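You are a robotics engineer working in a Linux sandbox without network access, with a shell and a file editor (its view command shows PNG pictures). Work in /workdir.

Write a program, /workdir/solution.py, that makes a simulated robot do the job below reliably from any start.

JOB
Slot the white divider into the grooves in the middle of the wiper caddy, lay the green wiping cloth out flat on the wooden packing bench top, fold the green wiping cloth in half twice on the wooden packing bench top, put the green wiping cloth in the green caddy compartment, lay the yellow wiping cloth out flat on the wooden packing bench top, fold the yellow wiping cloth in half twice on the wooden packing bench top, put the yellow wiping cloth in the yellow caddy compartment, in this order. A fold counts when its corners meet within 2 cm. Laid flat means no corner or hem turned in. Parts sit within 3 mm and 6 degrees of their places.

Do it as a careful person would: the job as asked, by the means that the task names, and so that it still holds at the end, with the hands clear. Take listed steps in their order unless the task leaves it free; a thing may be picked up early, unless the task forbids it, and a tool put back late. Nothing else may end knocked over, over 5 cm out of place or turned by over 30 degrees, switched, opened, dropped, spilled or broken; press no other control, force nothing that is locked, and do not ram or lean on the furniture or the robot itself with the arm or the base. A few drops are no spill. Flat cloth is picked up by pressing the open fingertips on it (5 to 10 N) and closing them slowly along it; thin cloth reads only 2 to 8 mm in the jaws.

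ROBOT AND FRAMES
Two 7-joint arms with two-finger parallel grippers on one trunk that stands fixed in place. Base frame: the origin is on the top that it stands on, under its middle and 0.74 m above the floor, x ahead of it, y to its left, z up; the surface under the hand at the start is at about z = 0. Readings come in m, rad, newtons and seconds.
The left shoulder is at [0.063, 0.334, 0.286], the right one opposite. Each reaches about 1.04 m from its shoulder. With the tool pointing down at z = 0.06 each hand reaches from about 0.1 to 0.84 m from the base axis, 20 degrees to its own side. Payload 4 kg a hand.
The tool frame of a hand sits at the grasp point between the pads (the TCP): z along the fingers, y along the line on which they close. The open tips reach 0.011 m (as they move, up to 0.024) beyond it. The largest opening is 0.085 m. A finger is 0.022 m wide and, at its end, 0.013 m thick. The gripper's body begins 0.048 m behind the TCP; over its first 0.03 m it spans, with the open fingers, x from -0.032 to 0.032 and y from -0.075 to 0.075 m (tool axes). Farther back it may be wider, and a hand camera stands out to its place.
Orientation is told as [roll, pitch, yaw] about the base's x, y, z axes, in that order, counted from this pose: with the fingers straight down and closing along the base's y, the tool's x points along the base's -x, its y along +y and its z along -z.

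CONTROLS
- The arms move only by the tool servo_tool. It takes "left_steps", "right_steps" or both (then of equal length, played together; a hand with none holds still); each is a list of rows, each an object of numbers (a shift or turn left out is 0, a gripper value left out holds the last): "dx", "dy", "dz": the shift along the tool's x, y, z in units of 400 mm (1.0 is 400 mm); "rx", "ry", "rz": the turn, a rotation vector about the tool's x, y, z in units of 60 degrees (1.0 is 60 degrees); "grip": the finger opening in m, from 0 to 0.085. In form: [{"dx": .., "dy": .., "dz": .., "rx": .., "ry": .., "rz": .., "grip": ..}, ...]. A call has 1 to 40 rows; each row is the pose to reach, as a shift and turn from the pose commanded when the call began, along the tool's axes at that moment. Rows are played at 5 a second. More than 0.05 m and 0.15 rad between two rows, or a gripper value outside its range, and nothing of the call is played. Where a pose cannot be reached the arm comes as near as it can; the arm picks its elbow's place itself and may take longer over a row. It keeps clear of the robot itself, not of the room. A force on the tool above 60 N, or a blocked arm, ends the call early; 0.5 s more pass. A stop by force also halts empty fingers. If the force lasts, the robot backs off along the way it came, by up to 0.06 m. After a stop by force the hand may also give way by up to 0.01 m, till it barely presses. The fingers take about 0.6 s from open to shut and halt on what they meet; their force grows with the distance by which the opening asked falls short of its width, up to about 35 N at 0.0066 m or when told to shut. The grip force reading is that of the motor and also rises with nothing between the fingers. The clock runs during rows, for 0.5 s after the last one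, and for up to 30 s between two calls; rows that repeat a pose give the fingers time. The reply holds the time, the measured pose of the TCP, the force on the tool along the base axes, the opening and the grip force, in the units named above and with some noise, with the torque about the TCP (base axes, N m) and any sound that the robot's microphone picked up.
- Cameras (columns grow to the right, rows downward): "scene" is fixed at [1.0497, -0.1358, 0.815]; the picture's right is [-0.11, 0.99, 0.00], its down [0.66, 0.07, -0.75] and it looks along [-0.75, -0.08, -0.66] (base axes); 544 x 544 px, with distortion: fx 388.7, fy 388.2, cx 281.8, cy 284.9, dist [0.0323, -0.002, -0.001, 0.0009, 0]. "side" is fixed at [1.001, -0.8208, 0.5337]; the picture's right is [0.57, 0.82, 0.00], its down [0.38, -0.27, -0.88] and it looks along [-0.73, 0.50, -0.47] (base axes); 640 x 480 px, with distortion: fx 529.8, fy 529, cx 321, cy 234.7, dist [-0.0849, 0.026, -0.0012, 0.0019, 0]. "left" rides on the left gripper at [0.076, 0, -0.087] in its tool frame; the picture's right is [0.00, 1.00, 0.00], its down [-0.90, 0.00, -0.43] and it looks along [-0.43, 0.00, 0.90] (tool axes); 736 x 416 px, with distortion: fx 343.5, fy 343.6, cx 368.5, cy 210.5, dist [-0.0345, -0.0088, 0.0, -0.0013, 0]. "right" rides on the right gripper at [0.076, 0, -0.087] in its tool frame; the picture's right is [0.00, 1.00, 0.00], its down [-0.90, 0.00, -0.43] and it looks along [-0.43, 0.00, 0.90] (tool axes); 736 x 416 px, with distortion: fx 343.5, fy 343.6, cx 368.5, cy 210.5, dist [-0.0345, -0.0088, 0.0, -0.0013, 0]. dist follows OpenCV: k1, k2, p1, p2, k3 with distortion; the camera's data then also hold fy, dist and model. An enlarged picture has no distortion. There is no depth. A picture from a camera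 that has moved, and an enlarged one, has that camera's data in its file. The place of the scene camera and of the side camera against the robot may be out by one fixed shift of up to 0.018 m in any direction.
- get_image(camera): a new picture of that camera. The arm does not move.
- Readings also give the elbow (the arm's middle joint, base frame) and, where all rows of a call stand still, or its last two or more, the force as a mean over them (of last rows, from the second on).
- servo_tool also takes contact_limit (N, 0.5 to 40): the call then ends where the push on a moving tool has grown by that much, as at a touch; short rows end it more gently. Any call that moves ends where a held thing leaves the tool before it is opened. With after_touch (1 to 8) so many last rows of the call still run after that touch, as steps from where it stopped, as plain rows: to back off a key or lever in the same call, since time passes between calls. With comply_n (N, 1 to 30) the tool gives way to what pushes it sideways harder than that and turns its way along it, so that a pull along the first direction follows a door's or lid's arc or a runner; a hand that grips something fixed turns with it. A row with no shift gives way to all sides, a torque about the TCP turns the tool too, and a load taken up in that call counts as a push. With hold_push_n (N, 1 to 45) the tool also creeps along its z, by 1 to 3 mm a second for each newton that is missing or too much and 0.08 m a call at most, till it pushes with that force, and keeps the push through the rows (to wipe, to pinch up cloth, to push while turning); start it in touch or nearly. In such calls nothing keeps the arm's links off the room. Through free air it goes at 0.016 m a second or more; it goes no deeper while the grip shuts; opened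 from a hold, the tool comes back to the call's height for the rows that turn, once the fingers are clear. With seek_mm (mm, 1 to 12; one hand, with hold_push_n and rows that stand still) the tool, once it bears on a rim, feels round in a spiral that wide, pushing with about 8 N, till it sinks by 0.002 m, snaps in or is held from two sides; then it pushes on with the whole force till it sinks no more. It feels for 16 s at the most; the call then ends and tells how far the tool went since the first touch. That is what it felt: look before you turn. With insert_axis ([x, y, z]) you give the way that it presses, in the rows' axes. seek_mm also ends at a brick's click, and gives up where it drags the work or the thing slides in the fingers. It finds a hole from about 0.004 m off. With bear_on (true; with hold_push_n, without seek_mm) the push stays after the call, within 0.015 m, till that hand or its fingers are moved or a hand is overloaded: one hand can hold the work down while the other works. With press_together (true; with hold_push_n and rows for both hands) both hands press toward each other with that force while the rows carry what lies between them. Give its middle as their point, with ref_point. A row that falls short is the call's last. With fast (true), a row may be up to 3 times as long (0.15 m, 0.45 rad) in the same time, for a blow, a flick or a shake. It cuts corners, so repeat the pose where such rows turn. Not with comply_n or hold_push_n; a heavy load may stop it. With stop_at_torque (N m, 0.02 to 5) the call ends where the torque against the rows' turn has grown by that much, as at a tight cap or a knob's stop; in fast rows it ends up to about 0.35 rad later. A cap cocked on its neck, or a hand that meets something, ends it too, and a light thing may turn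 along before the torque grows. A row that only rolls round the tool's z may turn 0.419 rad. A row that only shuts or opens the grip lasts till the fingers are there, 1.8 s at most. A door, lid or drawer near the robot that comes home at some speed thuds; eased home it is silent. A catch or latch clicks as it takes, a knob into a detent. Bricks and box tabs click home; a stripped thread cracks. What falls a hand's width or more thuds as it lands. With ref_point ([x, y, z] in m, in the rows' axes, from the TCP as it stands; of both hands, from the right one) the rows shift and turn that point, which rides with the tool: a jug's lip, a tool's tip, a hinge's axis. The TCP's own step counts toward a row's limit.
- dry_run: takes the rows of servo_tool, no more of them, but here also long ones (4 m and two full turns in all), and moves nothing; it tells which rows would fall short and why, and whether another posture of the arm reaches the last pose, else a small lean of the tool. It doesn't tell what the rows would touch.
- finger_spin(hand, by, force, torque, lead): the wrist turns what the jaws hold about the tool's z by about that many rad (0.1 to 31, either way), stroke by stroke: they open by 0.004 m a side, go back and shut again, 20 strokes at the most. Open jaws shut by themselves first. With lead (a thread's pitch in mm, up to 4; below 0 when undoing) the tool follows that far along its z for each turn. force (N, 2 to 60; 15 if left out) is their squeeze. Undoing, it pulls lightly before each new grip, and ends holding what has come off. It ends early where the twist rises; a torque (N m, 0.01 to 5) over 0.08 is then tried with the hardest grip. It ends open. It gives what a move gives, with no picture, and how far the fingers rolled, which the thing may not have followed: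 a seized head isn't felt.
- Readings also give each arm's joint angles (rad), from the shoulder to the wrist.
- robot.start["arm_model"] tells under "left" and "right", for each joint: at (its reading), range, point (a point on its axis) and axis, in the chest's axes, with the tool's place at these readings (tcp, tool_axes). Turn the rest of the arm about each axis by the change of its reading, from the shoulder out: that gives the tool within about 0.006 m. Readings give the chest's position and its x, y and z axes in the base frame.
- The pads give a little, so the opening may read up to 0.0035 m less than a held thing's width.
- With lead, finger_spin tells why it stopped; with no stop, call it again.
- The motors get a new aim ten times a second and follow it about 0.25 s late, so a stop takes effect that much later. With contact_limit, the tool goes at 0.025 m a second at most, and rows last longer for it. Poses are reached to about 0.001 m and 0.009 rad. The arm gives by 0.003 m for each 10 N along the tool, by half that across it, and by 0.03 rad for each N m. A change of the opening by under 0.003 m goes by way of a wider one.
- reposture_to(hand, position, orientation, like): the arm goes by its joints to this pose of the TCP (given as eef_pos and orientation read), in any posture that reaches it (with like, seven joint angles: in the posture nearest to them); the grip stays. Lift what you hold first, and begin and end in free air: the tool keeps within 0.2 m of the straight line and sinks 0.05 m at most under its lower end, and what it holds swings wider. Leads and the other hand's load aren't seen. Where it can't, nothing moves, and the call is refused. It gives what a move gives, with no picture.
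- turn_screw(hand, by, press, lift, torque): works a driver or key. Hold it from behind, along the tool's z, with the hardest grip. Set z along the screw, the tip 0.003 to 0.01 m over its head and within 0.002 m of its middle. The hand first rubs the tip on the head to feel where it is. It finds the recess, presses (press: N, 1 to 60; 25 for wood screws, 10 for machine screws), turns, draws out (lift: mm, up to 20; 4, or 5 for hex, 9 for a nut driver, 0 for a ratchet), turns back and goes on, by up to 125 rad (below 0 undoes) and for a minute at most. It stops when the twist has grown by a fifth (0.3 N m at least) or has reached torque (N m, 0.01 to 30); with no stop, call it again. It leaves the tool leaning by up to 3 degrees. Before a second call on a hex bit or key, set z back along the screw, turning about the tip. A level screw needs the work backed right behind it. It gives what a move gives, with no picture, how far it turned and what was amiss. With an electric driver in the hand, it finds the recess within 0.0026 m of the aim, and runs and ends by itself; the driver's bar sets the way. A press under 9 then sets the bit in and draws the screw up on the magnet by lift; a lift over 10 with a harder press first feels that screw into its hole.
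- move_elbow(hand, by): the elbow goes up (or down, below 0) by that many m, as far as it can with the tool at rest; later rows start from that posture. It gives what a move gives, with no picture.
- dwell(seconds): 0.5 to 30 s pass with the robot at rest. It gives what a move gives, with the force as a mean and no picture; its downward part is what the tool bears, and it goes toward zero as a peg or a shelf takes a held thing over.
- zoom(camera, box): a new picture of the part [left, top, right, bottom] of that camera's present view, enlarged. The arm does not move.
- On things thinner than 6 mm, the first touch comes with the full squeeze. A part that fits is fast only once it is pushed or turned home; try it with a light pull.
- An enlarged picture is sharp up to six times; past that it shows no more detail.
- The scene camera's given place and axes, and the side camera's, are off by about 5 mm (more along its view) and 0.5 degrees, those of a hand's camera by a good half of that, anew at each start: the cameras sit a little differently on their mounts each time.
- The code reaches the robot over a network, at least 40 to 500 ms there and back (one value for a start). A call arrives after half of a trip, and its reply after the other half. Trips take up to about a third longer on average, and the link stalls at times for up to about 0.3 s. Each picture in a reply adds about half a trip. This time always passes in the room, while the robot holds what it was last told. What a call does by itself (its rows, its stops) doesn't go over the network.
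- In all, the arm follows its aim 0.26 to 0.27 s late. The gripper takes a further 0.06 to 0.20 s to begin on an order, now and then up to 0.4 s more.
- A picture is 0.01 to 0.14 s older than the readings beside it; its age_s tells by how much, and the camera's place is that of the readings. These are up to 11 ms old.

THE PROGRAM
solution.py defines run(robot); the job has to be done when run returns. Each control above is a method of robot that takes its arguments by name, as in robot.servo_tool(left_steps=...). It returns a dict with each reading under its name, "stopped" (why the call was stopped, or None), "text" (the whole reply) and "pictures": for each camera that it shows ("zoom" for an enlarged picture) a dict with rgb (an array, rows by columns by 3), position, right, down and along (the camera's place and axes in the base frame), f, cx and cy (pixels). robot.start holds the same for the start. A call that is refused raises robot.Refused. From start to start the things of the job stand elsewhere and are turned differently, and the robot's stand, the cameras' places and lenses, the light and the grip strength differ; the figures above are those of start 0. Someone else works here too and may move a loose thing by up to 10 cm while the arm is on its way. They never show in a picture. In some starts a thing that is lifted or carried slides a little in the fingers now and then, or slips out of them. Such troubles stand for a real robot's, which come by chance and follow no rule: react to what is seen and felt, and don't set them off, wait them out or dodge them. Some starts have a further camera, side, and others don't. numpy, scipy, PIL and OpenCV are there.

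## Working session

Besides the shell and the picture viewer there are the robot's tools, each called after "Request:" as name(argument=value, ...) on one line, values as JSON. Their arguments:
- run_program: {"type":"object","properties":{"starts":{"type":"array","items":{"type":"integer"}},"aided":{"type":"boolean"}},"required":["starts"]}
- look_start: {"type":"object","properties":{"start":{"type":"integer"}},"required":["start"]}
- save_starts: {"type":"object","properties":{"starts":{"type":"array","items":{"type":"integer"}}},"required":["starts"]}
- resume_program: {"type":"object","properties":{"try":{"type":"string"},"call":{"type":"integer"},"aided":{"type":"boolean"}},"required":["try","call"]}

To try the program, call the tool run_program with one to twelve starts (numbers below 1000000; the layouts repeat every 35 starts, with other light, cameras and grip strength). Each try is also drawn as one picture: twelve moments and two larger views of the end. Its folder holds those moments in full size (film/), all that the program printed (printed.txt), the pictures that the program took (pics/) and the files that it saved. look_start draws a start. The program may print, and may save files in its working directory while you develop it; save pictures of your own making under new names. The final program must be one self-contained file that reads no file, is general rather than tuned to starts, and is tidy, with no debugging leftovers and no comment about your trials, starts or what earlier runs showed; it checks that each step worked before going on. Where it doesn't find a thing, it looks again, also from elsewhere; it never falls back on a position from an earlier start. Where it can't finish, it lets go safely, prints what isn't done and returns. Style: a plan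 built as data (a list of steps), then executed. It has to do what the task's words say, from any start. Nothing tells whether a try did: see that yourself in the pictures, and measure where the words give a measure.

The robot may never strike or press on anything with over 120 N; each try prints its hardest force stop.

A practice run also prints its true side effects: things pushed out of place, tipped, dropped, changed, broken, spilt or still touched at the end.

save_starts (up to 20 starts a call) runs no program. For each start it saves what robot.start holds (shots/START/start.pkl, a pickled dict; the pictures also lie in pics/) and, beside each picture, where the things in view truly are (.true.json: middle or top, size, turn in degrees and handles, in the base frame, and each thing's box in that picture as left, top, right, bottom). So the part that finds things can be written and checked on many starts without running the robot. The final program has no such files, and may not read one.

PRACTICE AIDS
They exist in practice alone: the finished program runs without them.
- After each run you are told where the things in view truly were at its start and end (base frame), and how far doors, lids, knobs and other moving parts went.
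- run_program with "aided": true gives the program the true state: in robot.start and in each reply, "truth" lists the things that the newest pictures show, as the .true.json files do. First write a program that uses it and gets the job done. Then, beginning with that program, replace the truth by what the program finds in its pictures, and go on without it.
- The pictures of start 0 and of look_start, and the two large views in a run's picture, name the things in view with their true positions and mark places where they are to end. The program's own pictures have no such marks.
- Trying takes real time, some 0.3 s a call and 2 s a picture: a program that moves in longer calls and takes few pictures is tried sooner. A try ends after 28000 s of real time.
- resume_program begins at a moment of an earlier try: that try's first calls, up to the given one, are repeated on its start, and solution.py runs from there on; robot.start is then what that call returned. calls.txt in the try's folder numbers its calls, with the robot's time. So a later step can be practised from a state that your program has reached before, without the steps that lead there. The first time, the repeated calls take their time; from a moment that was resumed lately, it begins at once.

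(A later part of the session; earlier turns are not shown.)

View /workdir/view/a.png

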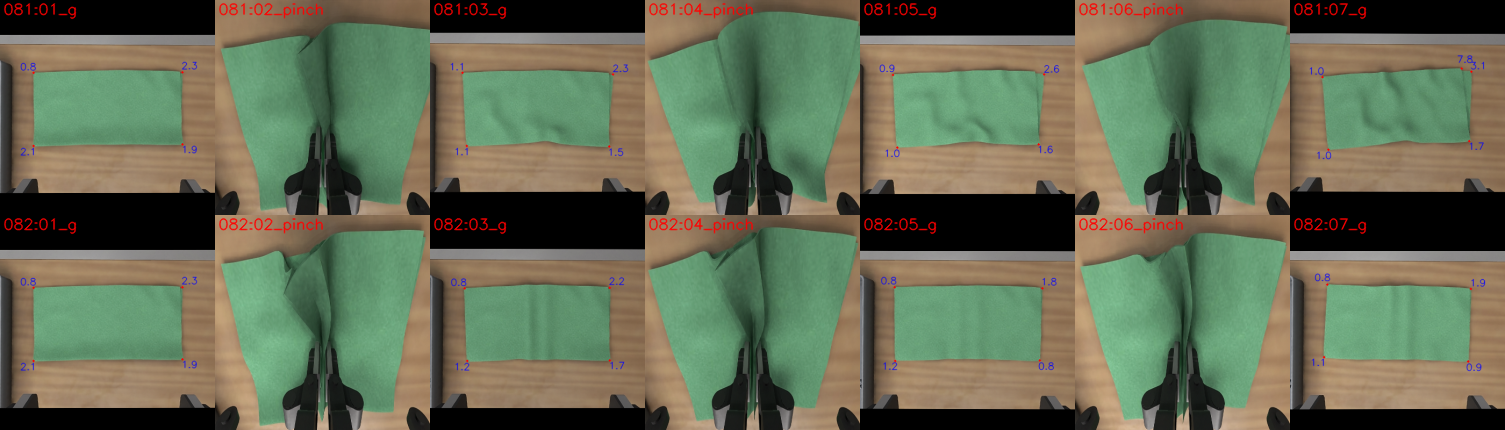

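```bash
cd /workdir; wc -l src/*; cat src/a_core.py
```

```text
  286 src/a_core.py
  350 src/b_vision.py
  582 src/c_job.py
   36 src/d_plan.py
   54 src/z_dev.py
 1308 total
"""Slots the divider into the wiper caddy, then lays out, folds and stows the green and the yellow cloth."""
from contextlib import suppress

import cv2
import numpy as np
from scipy import ndimage
from scipy.spatial.transform import Rotation as Rot

HANDS = ("left", "right")
SHOULDER = {"left": np.array([0.06, 0.33, 0.286]), "right": np.array([0.06, -0.33, 0.286])}
FINGERS_DOWN = np.diag([-1.0, 1.0, -1.0])
UP = np.array([0.0, 0.0, 1.0])
TIP = 0.024                                    # shut fingertips beyond the TCP
WRIST = 0.31 + TIP                             # wrist joint behind the fingertips
UPPER_ARM, FOREARM = 0.421, 0.314
CAMERA = np.array([0.076, 0.0, -0.087 - TIP])  # hand camera from the fingertips, tool axes
CAMERA_ROOM = 0.16                             # between two hands with a camera between them
BOX = [118, 0, 618, 283]                       # the part of a hand camera's picture that is free of the fingers
CLOSE_BOX = [258, 33, 478, 253]                # the part that a folded cloth fills
WIDE = 0.085
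EMPTY = 0.0007                                 # shut jaws that read less hold nothing

CADDY = np.array([0.372, 0.186])
RIM = 0.04
DIVIDER = np.array([0.178, 0.016, 0.036])
SIDE = 0.274                                   # of a cloth
PINCH = 0.042                                  # opening with which cloth is pinched
DEEP_PINCHES = ((0.07, 8), (0.074, 6), (0.07, 9), (0.078, 7))  # openings and pushes for two layers, tried in turn
DEEP_GAP = 0.006                               # jaws that read less have not got both layers well
SKEW = 0.09                                    # of that pinch: the lower half turns back by as much as it is laid down
CLASP = 0.066                                  # opening with which folded cloth is taken
BITE = 0.052                                   # of that cloth, pushed up between the fingers
TILT = 0.08                                    # of the hand, so that one finger is on the cloth and one on the bench
CORNER_GAPS = (0.012, 0.018)                   # that the first and the second fold may show
INSET = np.array([0.013, 0.028])               # of a pinch from a corner: along the hem, and across it
ROUNDS = 14                                    # of unfolding, at most
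WOOD = np.array([-0.19, 0.25])                 # chroma of the bench top


class Trouble(Exception):
    """A step did not work out."""


# ---------------------------------------------------------------- geometry

def unit(v):
    return np.asarray(v, float) / max(np.linalg.norm(v), 1e-12)


def distance(a, b):
    return float(np.linalg.norm(np.asarray(a) - b))


def heading(v):
    return float(np.arctan2(v[1], v[0]))


def along(angle):
    return np.array([np.cos(angle), np.sin(angle)])


def at(xy, z=0.0):
    return np.array([xy[0], xy[1], z], float)


def wrap(angle, period=2 * np.pi):
    return (angle + period / 2) % period - period / 2


def cross(a, b):
    return a[..., 0] * b[..., 1] - a[..., 1] * b[..., 0]


def turned(angle):
    return Rot.from_rotvec([0, 0, angle]).as_matrix()


def bearing(hand, p):
    return heading(np.asarray(p)[:2] - SHOULDER[hand][:2])


class Pose:
    """The place of the shut fingertips. They point down, are turned by yaw, then lean toward `lean` by its length."""

    def __init__(self, p, yaw, lean=(0.0, 0.0)):
        self.p, self.yaw, self.lean = np.array(p, float), float(yaw), np.array(lean, float)
        self.R = Rot.from_rotvec([self.lean[1], -self.lean[0], 0]).as_matrix() @ turned(self.yaw) @ FINGERS_DOWN
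        self.tcp = self.p - TIP * self.R[:, 2]

    @staticmethod
    def of(tcp, R, near):
        lean = unit(R[:2, 2]) * np.arccos(np.clip(-R[2, 2], -1, 1))
        upright = Rot.from_rotvec([-lean[1], lean[0], 0]).as_matrix() @ R @ FINGERS_DOWN
        return Pose(tcp + TIP * R[:, 2], near + wrap(heading(upright[:, 0]) - near), lean)

    def to(self, p):
        return Pose(p, self.yaw, self.lean)

    def by(self, shift):
        return self.to(self.p + shift)

    def mix(self, other, s):
        return Pose(*(a + s * (b - a) for a, b in ((self.p, other.p), (self.yaw, other.yaw), (self.lean, other.lean))))

    def angle_to(self, other):
        return float(Rot.from_matrix(self.R.T @ other.R).magnitude())


def stretch(hand, pose):
    """How far the wrist is from the shoulder."""
    return distance(pose.p - WRIST * pose.R[:, 2], SHOULDER[hand])


def within_reach(hand, pose):
    """The pose, leaned out or in just so far that the wrist is in the arm's range."""
    out = along(bearing(hand, pose.p))
    for extra in sorted(np.arange(-1.2, 1.2, 0.02), key=abs):
        trial = Pose(pose.p, pose.yaw, pose.lean + extra * out)
        if 0.253 < stretch(hand, trial) < 0.71:
            return trial
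    return pose


def jaw_yaw(hand, p, closing, near=None):
    """Of the two yaws that close the jaws along that heading, the one that suits the wrist."""
    near = bearing(hand, p) + np.pi if near is None else near
    return near + wrap(closing + np.pi / 2 - near, np.pi)


def splay(places):
    """Leans for hands at those places: where they are close together, they lean apart to make room for a camera."""
    if len(places) == 1:
        return {h: np.zeros(2) for h in places}
    line = (places["left"] - places["right"])[:2]
    need = np.clip((CAMERA_ROOM - np.linalg.norm(line)) / 0.12, 0, 0.66)
    right = max(need / 2, min(need, 0.2))
    return {"left": -unit(line) * (need - right), "right": unit(line) * right}


def shortfall(opening):
    """How far open fingertips stay behind shut ones."""
    return float(np.interp(opening, [0, 0.03, 0.05, 0.07, 0.085], [0, 0.0005, 0.003, 0.0075, 0.013]))


def overhead(hand, xy, height, facing):
    """The pose that has the hand's camera at that height over xy, the top of its picture toward `facing`.
    Near the trunk the camera stays farther ahead and looks back."""
    ahead = max((0.3 if abs(xy[1] - SHOULDER[hand][1]) < 0.25 else 0.2) - xy[0], 0)
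    pose = Pose(at(xy, height) + (ahead, 0, 0), facing + np.pi, along(facing) * 0.24 - (np.arctan2(ahead, height), 0))
    return within_reach(hand, pose.by(-pose.R @ CAMERA))


def hand_outline(pose, opening):
    """The outermost points of fingers, gripper body and camera."""
    sizes = ((0.011, opening / 2 + 0.013, 0), (0.018, opening / 2 + 0.025, -0.04), (0.032, 0.075, -0.072))
    points = [(a * x, b * y, z) for x, y, z in sizes for a in (1, -1) for b in (1, -1)]
    points += [CAMERA + (0.02, b * 0.03, 0.015) for b in (1, -1)]
    return pose.p + np.array(points) @ pose.R.T


# ---------------------------------------------------------------- the robot

class Bot:
    """Moves the hands by poses in the base frame and takes corrected pictures."""

    def __init__(self, robot):
        self.robot, self.last = robot, robot.start
        self.aim, self.gains, self.bias = {}, {}, {}
        self.shut = set()
        for hand in HANDS:
            self.aim[hand] = self.pose(hand)

    def pose(self, hand):
        tcp = np.array(self.last[hand + "_eef_pos"], float)
        R = Rot.from_euler("xyz", self.last[hand + "_orientation"]).as_matrix() @ FINGERS_DOWN
        q = self.last[hand + "_joint angles"]
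        roll = (q[6] + q[4] * np.cos(q[5])) * (1 if hand == "right" else -1)
        return Pose.of(tcp, R, self.aim[hand].yaw if hand in self.aim else bearing(hand, tcp) + np.pi + roll)

    def gap(self, hand):
        return self.last[hand + "_finger_gap"]

    def holds(self, *hands):
        return all(hand in self.shut and self.gap(hand) > EMPTY for hand in hands)

    def rows(self, hand, path):
        start, rows = self.aim[hand], []
        for pose, opening in path:
            shift = start.R.T @ (pose.tcp - start.tcp) / 0.4
            turn = Rot.from_matrix(start.R.T @ pose.R).as_rotvec() / np.radians(60)
            rows.append(dict(zip(("dx", "dy", "dz", "rx", "ry", "rz"), map(float, (*shift, *turn)))))
            if opening is not None:
                rows[-1]["grip"] = float(np.clip(opening, 0, WIDE))
        return rows

    def lead_in(self, paths, longest):
        """The paths, with steps of no more than that many rows' length put before them from where the hands are."""
        n = int(max(max(distance(self.aim[h].tcp, paths[h][0][0].tcp) / 0.0495, self.aim[h].angle_to(paths[h][0][0]) / 0.148) for h in paths) / longest)
        return {h: [(self.aim[h].mix(path[0][0], k / (2 * n + 1)), path[0][1]) for k in range(1, 2 * n + 1)] + path for h, path in paths.items()}

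    def play(self, paths, **options):
        """Plays lists of (pose, opening), one for each hand. Tells whether a touch that was asked for ended them."""
        while any(paths.values()):
            paths, end = self.lead_in(paths, 3 if "fast" in options else 1), 1
            while all(end < min(len(path), 40) and self.aim[h].angle_to(path[end][0]) < 2.9 for h, path in paths.items()):
                end += 1
            try:
                self.last = self.robot.servo_tool(**{h + "_steps": self.rows(h, paths[h][:end]) for h in paths}, **options)
            except self.robot.Refused as refusal:
                raise Trouble(refusal) from refusal
            stopped, short = self.last["stopped"], False
            for hand in paths:
                (goal, opening), got = paths[hand][end - 1], self.pose(hand)
                miss, twist = distance(got.p, goal.p), got.angle_to(goal)
                self.aim[hand] = got
                short |= not options and (miss > 0.025 or twist > 0.2)
                if opening is not None:
                    (self.shut.discard if opening else self.shut.add)(hand)
                if (stopped and "contact_limit" not in options) or (not options and (miss > 0.012 or twist > 0.08)):  # dev
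                    note(self, f"  !{hand} p={r3(got.p)} miss={miss:.3f} {twist:.2f} f={self.last[hand + '_ft_force']} gap={self.gap(hand)} q={np.round(self.last[hand + '_joint angles'], 2).tolist()} {stopped}")  # dev
            lost = bool(stopped) and "left the tool" in stopped
            if lost and not self.shut & set(paths):
                end = 1 + min(range(end), key=lambda k: sum(distance(paths[h][k][0].p, self.aim[h].p) for h in paths))
            elif stopped and not lost and "contact_limit" in options:
                return True
            elif stopped or short:
                raise Trouble(stopped or "an arm fell short of its pose")
            paths = {h: path[end:] for h, path in paths.items()}
        return False

    def move(self, *legs, step=0.044, hold=0, **options):
        """Goes straight from leg to leg. A leg maps hands to a pose, or to a pose and an opening."""
        now = {h: self.aim[h] for h in HANDS if any(h in leg for leg in legs)}
        paths = {h: [] for h in now}
        for leg in legs:
            goals = {h: leg.get(h, now[h]) for h in now}
            goals = {h: g if isinstance(g, tuple) else (g, None) for h, g in goals.items()}
            n = 1
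            for h, (goal, _) in goals.items():
                turn = np.hypot(goal.yaw - now[h].yaw, distance(goal.lean, now[h].lean))
                n = max(n, int(np.ceil(max(distance(goal.p, now[h].p) / step, turn / 0.14))))
            while any(now[h].mix(g, k / n).angle_to(now[h].mix(g, (k + 1) / n)) > 0.145
                      for h, (g, _) in goals.items() for k in range(n)):
                n += 1
            for h, (goal, opening) in goals.items():
                paths[h] += [(now[h].mix(goal, (k + 1) / n), opening) for k in range(n)]
                now[h] = goal
        return self.play({h: path + path[-1:] * hold for h, path in paths.items()}, **options)

    def grip(self, opening, *hands):
        self.move({h: (self.aim[h], opening) for h in hands})

    def rise(self, height, *hands):
        self.move({h: within_reach(h, self.aim[h].by(UP * max(height - self.aim[h].p[2], 0))) for h in hands})

    def settle(self, hand):
        """Brings an elbow that has wandered sideways back over its arm."""
        q, pose = np.array(self.last[hand + "_joint angles"]), self.pose(hand)
        if abs(q[2]) < 0.5:
            return
        wrist = pose.p - WRIST * pose.R[:, 2] - SHOULDER[hand]
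        span = np.linalg.norm(wrist)
        lift = np.arccos(wrist[2] / span) - np.arccos(np.clip((UPPER_ARM ** 2 + span ** 2 - FOREARM ** 2) / (2 * UPPER_ARM * span), -1, 1))
        swing = heading(wrist) * (1 if hand == "right" else -1)
        like = [swing, lift, 0, q[3], 0, np.pi - lift - q[3], q[6] + q[4] * np.cos(q[5])]
        try:
            self.last = self.robot.reposture_to(hand=hand, position=self.last[hand + "_eef_pos"],
                                                orientation=self.last[hand + "_orientation"], like=list(map(float, like)))
            self.aim[hand] = self.pose(hand)
        except self.robot.Refused:
            self.last = self.robot.move_elbow(hand=hand, by=0.2)
        note(self, "settle", hand, np.round(q, 1).tolist(), np.round(like, 1).tolist(), np.round(self.last[hand + "_joint angles"], 1).tolist())  # dev

    def picture(self, camera, box=None):
        if box is None:
            pic = self.robot.get_image(camera=camera)["pictures"][camera]
        else:
            pic = self.robot.zoom(camera=camera, box=box)["pictures"]["zoom"]
        return {**pic, "rgb": (pic["rgb"] * self.gains.get(camera, 1)).astype(np.uint8),
                "position": pic["position"] - self.bias.get(camera, np.zeros(3)) @ camera_axes(pic)}

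    def calibrate(self, camera, pic, error):
        """Takes up a level error in what that picture showed."""
        self.bias[camera] = self.bias.get(camera, 0) + camera_axes(pic) @ at(error)
```

```bash
cd /workdir; cat src/b_vision.py
```

```text
# ---------------------------------------------------------------- pictures

def camera_axes(pic):
    return np.array([pic[k] for k in ("right", "down", "along")])


def project(pic, points):
    x, y, depth = np.moveaxis((np.asarray(points, float) - pic["position"]) @ camera_axes(pic).T, -1, 0)
    x, y = x / np.maximum(depth, 1e-3), y / np.maximum(depth, 1e-3)
    k1, k2, p1, p2, k3 = pic.get("dist", np.zeros(5))
    r2 = np.minimum(x * x + y * y, 2.5)
    k = 1 + r2 * (k1 + r2 * (k2 + r2 * k3))
    x, y = x * k + 2 * p1 * x * y + p2 * (r2 + 2 * x * x), y * k + p1 * (r2 + 2 * y * y) + 2 * p2 * x * y
    return np.stack([pic["cx"] + pic["f"] * x, pic["cy"] + pic.get("fy", pic["f"]) * y], -1)


def chroma(rgb):
    r, g, b = np.moveaxis(np.log(rgb.astype(np.float32) + 4), -1, 0)
    return np.stack([g - r, g - b], -1)


def warmth(rgb):
    return chroma(rgb) @ [-1, 1]


def colour_mask(rgb, colour):
    over_red, over_blue = np.moveaxis(chroma(cv2.GaussianBlur(rgb, (0, 0), 0.7)), -1, 0)
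    if colour == "green":
        return (over_red > 0.172) & (over_blue > 0.05)
    return (over_blue + 0.8 * over_red > 0.4) & (over_blue > 0.42) & (over_red < 0.17)


def largest(mask):
    labels, n = ndimage.label(mask)
    return labels == 1 + np.argmax(np.bincount(labels.ravel())[1:]) if n else mask


def outline_of(mask, place, step):
    """The anticlockwise outline of a mask, in points that are one step apart."""
    c = max(cv2.findContours(mask.astype(np.uint8), cv2.RETR_EXTERNAL, cv2.CHAIN_APPROX_NONE)[0], key=len)[:, 0]
    c = place(ndimage.gaussian_filter1d(c.astype(float), 1.0, axis=0, mode="wrap"))
    c = c if cross(c, np.roll(c, -1, 0)).sum() > 0 else c[::-1]
    c = np.vstack([c, c[:1]])
    s = np.r_[0, np.cumsum(np.linalg.norm(np.diff(c, axis=0), axis=1))]
    return np.stack([np.interp(np.arange(0, s[-1], step), s, column) for column in c.T], 1)


def turning(outline, span):
    """How far an outline turns left within `span` points before and after each of its points."""
    a, b = outline - np.roll(outline, span, 0), np.roll(outline, -span, 0) - outline
    return np.arctan2(cross(a, b), (a * b).sum(1))


def fit_line(points):
    """The middle, the direction from first to last, and the scatter."""
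    middle = points.mean(0)
    u = np.linalg.svd(points - middle, full_matrices=False)[2][0]
    u = u if u @ (points[-1] - points[0]) > 0 else -u
    return middle, u, float(np.sqrt(np.mean(cross(points - middle, u) ** 2)))


class Map:
    """A picture redrawn as a map of a level plane. Its columns count along `angle`, its rows a quarter turn left."""

    def __init__(self, pic, centre, z, half, step=0.001, angle=0.0):
        self.centre, self.step = np.array(centre[:2], float), step
        self.axes = np.array([along(angle), along(angle + np.pi / 2)])
        self.middle = np.round(np.broadcast_to(half, 2) / step)
        self.xy = self.place(np.stack(np.meshgrid(*(np.arange(2 * n + 1) for n in self.middle)), -1))
        u = project(pic, np.dstack([self.xy, np.full(self.xy.shape[:2], z)])).astype(np.float32)
        self.seen = ((u > 1) & (u < np.array(pic["rgb"].shape[1::-1]) - 2)).all(-1)
        self.rgb = cv2.remap(pic["rgb"], u[..., 0], u[..., 1], cv2.INTER_LINEAR)

    def place(self, cells):
        return self.centre + (cells - self.middle) * self.step @ self.axes

    def sample(self, image, xy):
        cells = (np.asarray(xy) - self.centre) @ self.axes.T / self.step + self.middle
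        return ndimage.map_coordinates(image.astype(np.float32), [cells[..., 1], cells[..., 0]], order=1, mode="nearest")

    def mean(self, image, size, shift=(0, 0)):
        """For each cell, the mean of the image over a box of that size that lies that far from the cell."""
        box = cv2.blur(image.astype(np.float32), tuple(int(round(s / self.step)) | 1 for s in size))
        return ndimage.shift(box, -np.round(np.array(shift[::-1]) / self.step), order=0)


def best_match(pic, centre, z, half, score):
    """The best (value, place, angle) of a score that is worked out on maps turned every way."""
    found = []
    for angle in np.radians(np.arange(-90, 90, 5)):
        m = Map(pic, centre, z, half, 0.003, angle)
        values = score(m)
        cell = np.unravel_index(values.argmax(), values.shape)
        found.append((float(values[cell]), m.xy[cell], angle))
    return max(found, key=lambda f: f[0])


# ---------------------------------------------------------------- bench, caddy and divider

def white_balance(pic, centre):
    """Gains that give the bench top its usual colour."""
    m = Map(pic, centre, 0, (0.18, 0.3), 0.004)
    tints = chroma(m.rgb)[m.seen & (warmth(m.rgb) > 0.2)]
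    mode = np.median(tints, 0)
    for _ in range(5):
        mode = tints[np.linalg.norm(tints - mode, axis=1) < 0.1].mean(0)
    red, blue = np.exp(mode - WOOD)
    return np.array([red, 1, blue]) / max(red, 1, blue)


def bench_share(pic, centre):
    """How much of a cloth's room about that place shows bare bench."""
    m = Map(pic, centre, 0, SIDE / 2 + 0.02, 0.004)
    return float(((warmth(m.rgb) > 0.1) & m.seen).mean())


def front_edge(pic, near):
    """The x at which the bench top ends, ahead of that place."""
    m = Map(pic, near + [0.1, 0], 0, (0.15, 0.025))
    profile = np.median(warmth(m.rgb) * m.seen, 0)
    return m.xy[0, np.nonzero(profile > 0.5 * np.percentile(profile, 75))[0][-1], 0] - 0.008


def caddy_score(m):
    wood = (np.linalg.norm(chroma(cv2.blur(m.rgb, (3, 3))) - WOOD, axis=-1) < 0.15) & m.seen
    inside = m.mean(m.seen & ~wood, CADDY - 0.02)
    flanks = [m.mean(wood, (CADDY[0], 0.012), (0, s * (CADDY[1] / 2 + 0.02))) for s in (1, -1)]
    ends = [m.mean(wood, (0.009, CADDY[1]), (s * (CADDY[0] / 2 + 0.012), 0)) for s in (1, -1)]
    return inside * (0.7 * np.minimum(*flanks) + 0.15 * sum(ends))


def measure_caddy(pic, centre, angle):
    """The middle and direction of the rim's outline, in a picture taken from above its middle."""
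    across = np.arange(0.02, -0.02, -0.00025)
    places = np.r_[-0.16:-0.03:0.02, 0.04:0.17:0.02]

    def edge(m, axis, sign, where):
        warm, found = warmth(m.rgb), []
        for t in where:
            xy = (m.centre + m.axes[axis] * sign * (CADDY[axis] / 2 + across[:, None, None])
                  + m.axes[1 - axis] * (t + np.arange(-4, 5)[:, None] * 0.001))
            fall = -ndimage.gaussian_filter1d(m.sample(warm, xy).mean(1), 3, order=1)
            k = int(np.clip(fall.argmax(), 8, len(fall) - 9))
            weight = np.maximum(fall[k - 8:k + 9] - 0.3 * fall[k], 0)
            found.append(sign * (across[k - 8:k + 9] @ weight / (weight.sum() + 1e-9)))
        return np.array(found)

    for _ in range(3):
        m = Map(pic, centre, RIM, CADDY / 2 + 0.03, 0.0005, angle)
        sides = (edge(m, 1, 1, places) + edge(m, 1, -1, places)) / 2
        ends = [np.median(edge(m, 0, s, (-0.074, -0.066, 0.066, 0.074))) for s in (1, -1)]
        slope = np.median((sides[7:] - sides[:7]) / (places[7:] - places[:7]))
        centre = m.centre + m.axes[0] * np.mean(ends) + m.axes[1] * np.median(sides - slope * places)
        angle += slope
    return centre, angle


def label_side(pic, centre, angle, colour):
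    """+1 or -1: the half of the caddy, along its direction, whose floor has a label of that colour."""
    m = Map(pic, centre, 0.004, CADDY / 2 - 0.015, 0.002, angle)
    over_red, over_blue = np.moveaxis(chroma(m.rgb), -1, 0)
    label = (over_blue > 0.18) & ((over_red > 0.2) == (colour == "green"))
    side = np.sign((m.xy[label] - centre) @ m.axes[0]).sum()
    if abs(side) < 50:
        raise Trouble(f"the {colour} compartment was not found")
    return np.sign(side)


def whiteness(m):
    return m.rgb.min(-1).astype(np.float32) * m.seen


def divider_score(m):
    white = whiteness(m)
    lift = m.mean(white, (0.03, 0.008)) - np.maximum(*(m.mean(white, (0.03, 0.009), (0, s)) for s in (-0.036, 0.036)))
    parts = [m.mean(lift, (0, 0), (s, 0)) for s in (-0.06, -0.03, 0, 0.03, 0.06)]
    beyond = np.maximum(*(m.mean(lift, (0, 0), (s, 0)) for s in (-0.125, 0.125)))
    return (np.min(parts, 0) + np.mean(parts, 0) - np.maximum(beyond, 0)) / 2


def measure_divider(pic, centre, angle, z=DIVIDER[2]):
    """The middle, direction, length and width of the divider's top face."""
    m = Map(pic, centre, z, (0.13, 0.06), 0.0005, angle)
    white = cv2.GaussianBlur(whiteness(m), (0, 0), 1)
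    top = np.percentile(white[100:141, 160:361], 80)
    points = m.xy[largest(ndimage.binary_opening(white > (top + np.median(white)) / 2, iterations=3))]
    if len(points) < 500:
        return centre, angle, 0.0, 0.0
    centre, u, _ = fit_line(points)
    s, t = (points - centre) @ u, cross(u, points - centre)
    ends = np.percentile(s[np.abs(t) <= max(0.0015, np.percentile(np.abs(t), 5))], [0.2, 99.8])
    return centre + u * ends.mean(), heading(u), ends[1] - ends[0], t[np.abs(s) < 0.06].std() * np.sqrt(12)


# ---------------------------------------------------------------- cloth

def spot_cloth(pic, centre, colour):
    """Roughly where that cloth lies, or None."""
    m = Map(pic, centre, 0.01, (0.36, 0.6), 0.004)
    mask = largest(ndimage.binary_opening(colour_mask(m.rgb, colour) & m.seen))
    return m.xy[mask].mean(0) if mask.sum() * m.step ** 2 > 0.005 else None


def strip_ends(pic, colour, centre, v):
    """How far a pinched strip reaches from that centre along v and against it, near its open hems."""
    m = Map(pic, centre + 0.04 * np.array([v[1], -v[0]]), 0.003, (0.16, 0.012), angle=heading(v))
    places = (m.xy[0, (colour_mask(m.rgb, colour) & m.seen).mean(0) > 0.5] - centre) @ v
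    return places.max(initial=0), -places.min(initial=0)


class Site:
    """A place on a cloth's outline, the two ways that lead from it over the cloth, and how unfit it is for a pinch."""

    def __init__(self, cloth, index, tip, back, ahead, flaw):
        self.index, self.tip, self.back, self.ahead = index, tip, back, ahead
        s, t = np.mgrid[0.005:0.045:0.002, 0.005:0.045:0.002]
        self.flaw = flaw + cloth.map.sample(cloth.shade, tip + s[..., None] * back + t[..., None] * ahead).std() / 0.05

    def ways(self, sense):
        """The way along the outline in that sense, and the way square to it into the cloth."""
        u = self.ahead if sense > 0 else self.back
        return u, sense * np.array([-u[1], u[0]])


class Lying:
    """A cloth seen from above."""

    def __init__(self, pic, colour, centre, z):
        self.pic, self.colour, self.z = pic, colour, z
        m = self.map = Map(pic, centre, z, 0.3)
        self.mask = ndimage.binary_fill_holes(largest(ndimage.binary_opening(colour_mask(m.rgb, colour) & m.seen)))
        self.area = self.mask.sum() * m.step ** 2
        self.found = self.area > 0.005
        if not self.found:
            return
        self.whole = not (self.mask & ~ndimage.binary_erosion(m.seen, iterations=3)).any()
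        self.centre = m.xy[self.mask].mean(0)
        self.outline = outline_of(self.mask, m.place, m.step)
        self.shade = cv2.GaussianBlur(np.log(m.rgb.astype(np.float32) + 4).mean(-1), (0, 0), 1.5)
        self.bend = turning(self.outline, 8)
        vertices = (self.bend == ndimage.maximum_filter1d(self.bend, 17, mode="wrap")) & (self.bend > 0.6)
        self.corners = sorted(map(self.corner, np.nonzero(vertices)[0]), key=lambda c: c.flaw)
        wood = (warmth(cv2.blur(m.rgb, (5, 5))) > 0.1) & ~colour_mask(m.rgb, "yellow")
        self.room = ndimage.distance_transform_edt(ndimage.binary_closing(wood | self.mask, iterations=3)) * m.step

    def room_at(self, xy):
        """How far the nearest thing is that is neither bench top nor this cloth."""
        return float(self.map.sample(self.room, [xy])[0])

    def line(self, index, sense, first, last):
        return fit_line(self.outline[(index + sense * np.arange(first, last)) % len(self.outline)])

    def corner(self, index):
        (a, back, wavy_a), (b, ahead, wavy_b) = self.line(index, -1, 4, 40), self.line(index, 1, 4, 40)
        tip = a + back * cross(b - a, ahead) / (cross(back, ahead) + 1e-12)
        blunt = distance(tip, self.outline[index])
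        skew = abs(np.degrees(np.arccos(np.clip(back @ ahead, -1, 1))) - 90)
        flaw = skew / 12 + (wavy_a + wavy_b) / 0.0015 + min(blunt, 0.02) / 0.005
        return Site(self, index, tip if blunt < 0.008 else self.outline[index], back, ahead, flaw)

    def edge(self, index, sense):
        """A site on the outline from which a straight piece of it runs on in that sense."""
        _, u, wavy = self.line(index, sense, 0, 36)
        return Site(self, index, self.outline[index], *(sense * np.array([-u[1], u[0]]), u)[::sense], 0.8 + wavy / 0.00075)

    def hems(self):
        """(flaw, end, end) for smooth stretches of hem that start at a corner. An end is its place and its two ways."""
        found, count = [], len(self.outline)
        tangent = np.roll(self.outline, -10, 0) - np.roll(self.outline, 10, 0)
        inward = tangent[:, ::-1] * (-1, 1) / np.linalg.norm(tangent, axis=1, keepdims=True)
        band = self.outline[:, None] + inward[:, None] * np.arange(0.005, 0.03, 0.003)[:, None]
        rolled = self.map.sample(self.shade, band).std(1) / 0.025
        for a in self.corners[:4]:
            for sense in (1, -1):
                run = (a.index + sense * np.arange(round(1.08 * SIDE / self.map.step))) % count
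                kinks = np.nonzero(np.abs(self.bend[run[22:]]) > 0.55)[0]
                run = run[:kinks[0] + 34] if len(kinks) else run
                sites = [(k, self.edge(run[k], -sense)) for k in range(134, len(run) - 10, 6)]
                sites += [(k, b) for b in self.corners for k in np.nonzero(run == b.index)[0] if k > 134]
                for k, b in sites:
                    ends, span = [(a.tip, *a.ways(sense)), (b.tip, *b.ways(-sense))], distance(a.tip, b.tip)
                    skew = np.arccos(np.clip(-ends[0][1] @ ends[1][1], -1, 1))
                    flaw = 0.8 * a.flaw + 0.5 * b.flaw + np.median(rolled[run[:k]]) + skew / 0.5 + abs(span - SIDE) / 0.045
                    found.append((flaw, *ends))
        return sorted(found, key=lambda f: f[0])

    def box(self):
        """The middle, the axes (the first one nearest to x) and the size of the rectangle that the outline follows."""
        angle = wrap(np.radians(cv2.minAreaRect(self.outline.astype(np.float32))[2]), np.pi / 2)
        axes = np.array([along(angle), along(angle + np.pi / 2)])
        low, high = np.percentile(self.outline @ axes.T, [8, 92], axis=0)
        return (low + high) / 2 @ axes, axes, high - low

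    def misfit(self):
        """How far the outline strays from that rectangle, and how far it stays from the rectangle's corners."""
        centre, axes, size = self.box()
        points = (self.outline - centre) @ axes.T
        stray = np.abs((np.abs(points) - size / 2).max(1)).max()
        return stray, max(np.linalg.norm(points - size / 2 * (a, b), axis=1).min() for a in (1, -1) for b in (1, -1))

    def overhang(self, size):
        """How far apart the corners are by the size of a cloth that was folded to that size, its fold toward the robot.
        The longer half sticks out by half of their distance, and a half that lies askew by all of it."""
        centre, axes, seen = self.box()
        x, y = ((self.outline - centre) @ axes.T).T
        longer, wider = x.max() + seen[0] / 2 - size[0], np.ptp(y[x > seen[0] / 2 - 0.04]) - size[1]
        return float(np.hypot(2 * max(longer - 0.003, 0), max(wider - 0.002, 0)))

    def corner_gap(self, way):
        """How far apart the layers' corners show in the outline, at the two corners of a folded cloth that lie that way."""
        centre, axes, size = self.box()
        m = Map(self.pic, centre, self.z, size.max() / 2 + 0.05, 0.0004)
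        outline = outline_of(largest(ndimage.binary_opening(colour_mask(m.rgb, self.colour) & m.seen)), m.place, m.step)
        bend = turning(outline, 5)
        tips = outline[(bend == ndimage.maximum_filter1d(bend, 9, mode="wrap")) & (bend > 0.55)]
        corners = sorted((centre + size / 2 * (a, b) @ axes for a in (1, -1) for b in (1, -1)), key=lambda c: -c @ way)
        groups = [tips[np.linalg.norm(tips - corner, axis=1) < 0.045] for corner in corners[:2]]
        self.dev_tips = np.vstack(groups)  # dev
        return max(max((distance(a, b) for a in group for b in group), default=SIDE) for group in groups)

    def tips(self):
        """(shortfall, place, way out) for each corner of a squarish cloth: by how much it stays behind the lines of its hems."""
        centre, axes, size = self.box()
        found = []
        for signs in ((1, 1), (1, -1), (-1, 1), (-1, -1)):
            way = unit(signs @ axes)
            index = int(np.argmin(np.linalg.norm(self.outline - centre - size / 2 * signs @ axes, axis=1)))
            (a, u, _), (b, v, _) = self.line(index, -1, 14, 44), self.line(index, 1, 14, 44)
            tip = a + u * cross(b - a, v) / (cross(u, v) + 1e-12)
            found.append((float(np.linalg.norm(self.outline - tip, axis=1).min()), self.outline[index], way))
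        return sorted(found, key=lambda f: -f[0])

    def creases(self):
        """The shading by creases and lumps, cell by cell."""
        inner = ndimage.binary_erosion(self.mask, iterations=6).astype(np.float32)
        level = cv2.GaussianBlur(self.shade * inner, (0, 0), 20) / (cv2.GaussianBlur(inner, (0, 0), 20) + 1e-6)
        return (self.shade - level) * inner

    def relief(self):
        return float(np.percentile(np.abs(self.creases())[self.mask], 99.8))

    def lump(self):
        """The place of the strongest crease, and the way across it that leads off the cloth."""
        creases = self.creases()
        strength = cv2.GaussianBlur(creases ** 2, (0, 0), 6)
        place = self.map.xy[np.unravel_index(strength.argmax(), strength.shape)]
        near = ndimage.binary_erosion(self.mask, iterations=8) & (np.linalg.norm(self.map.xy - place, axis=-1) < 0.025)
        slopes = np.stack(np.gradient(cv2.GaussianBlur(creases, (0, 0), 1.5))[::-1], -1)[near]
        way = np.linalg.eigh(slopes.T @ slopes)[1][:, 1]
        return place, way * np.sign(way @ (place - self.centre))
```

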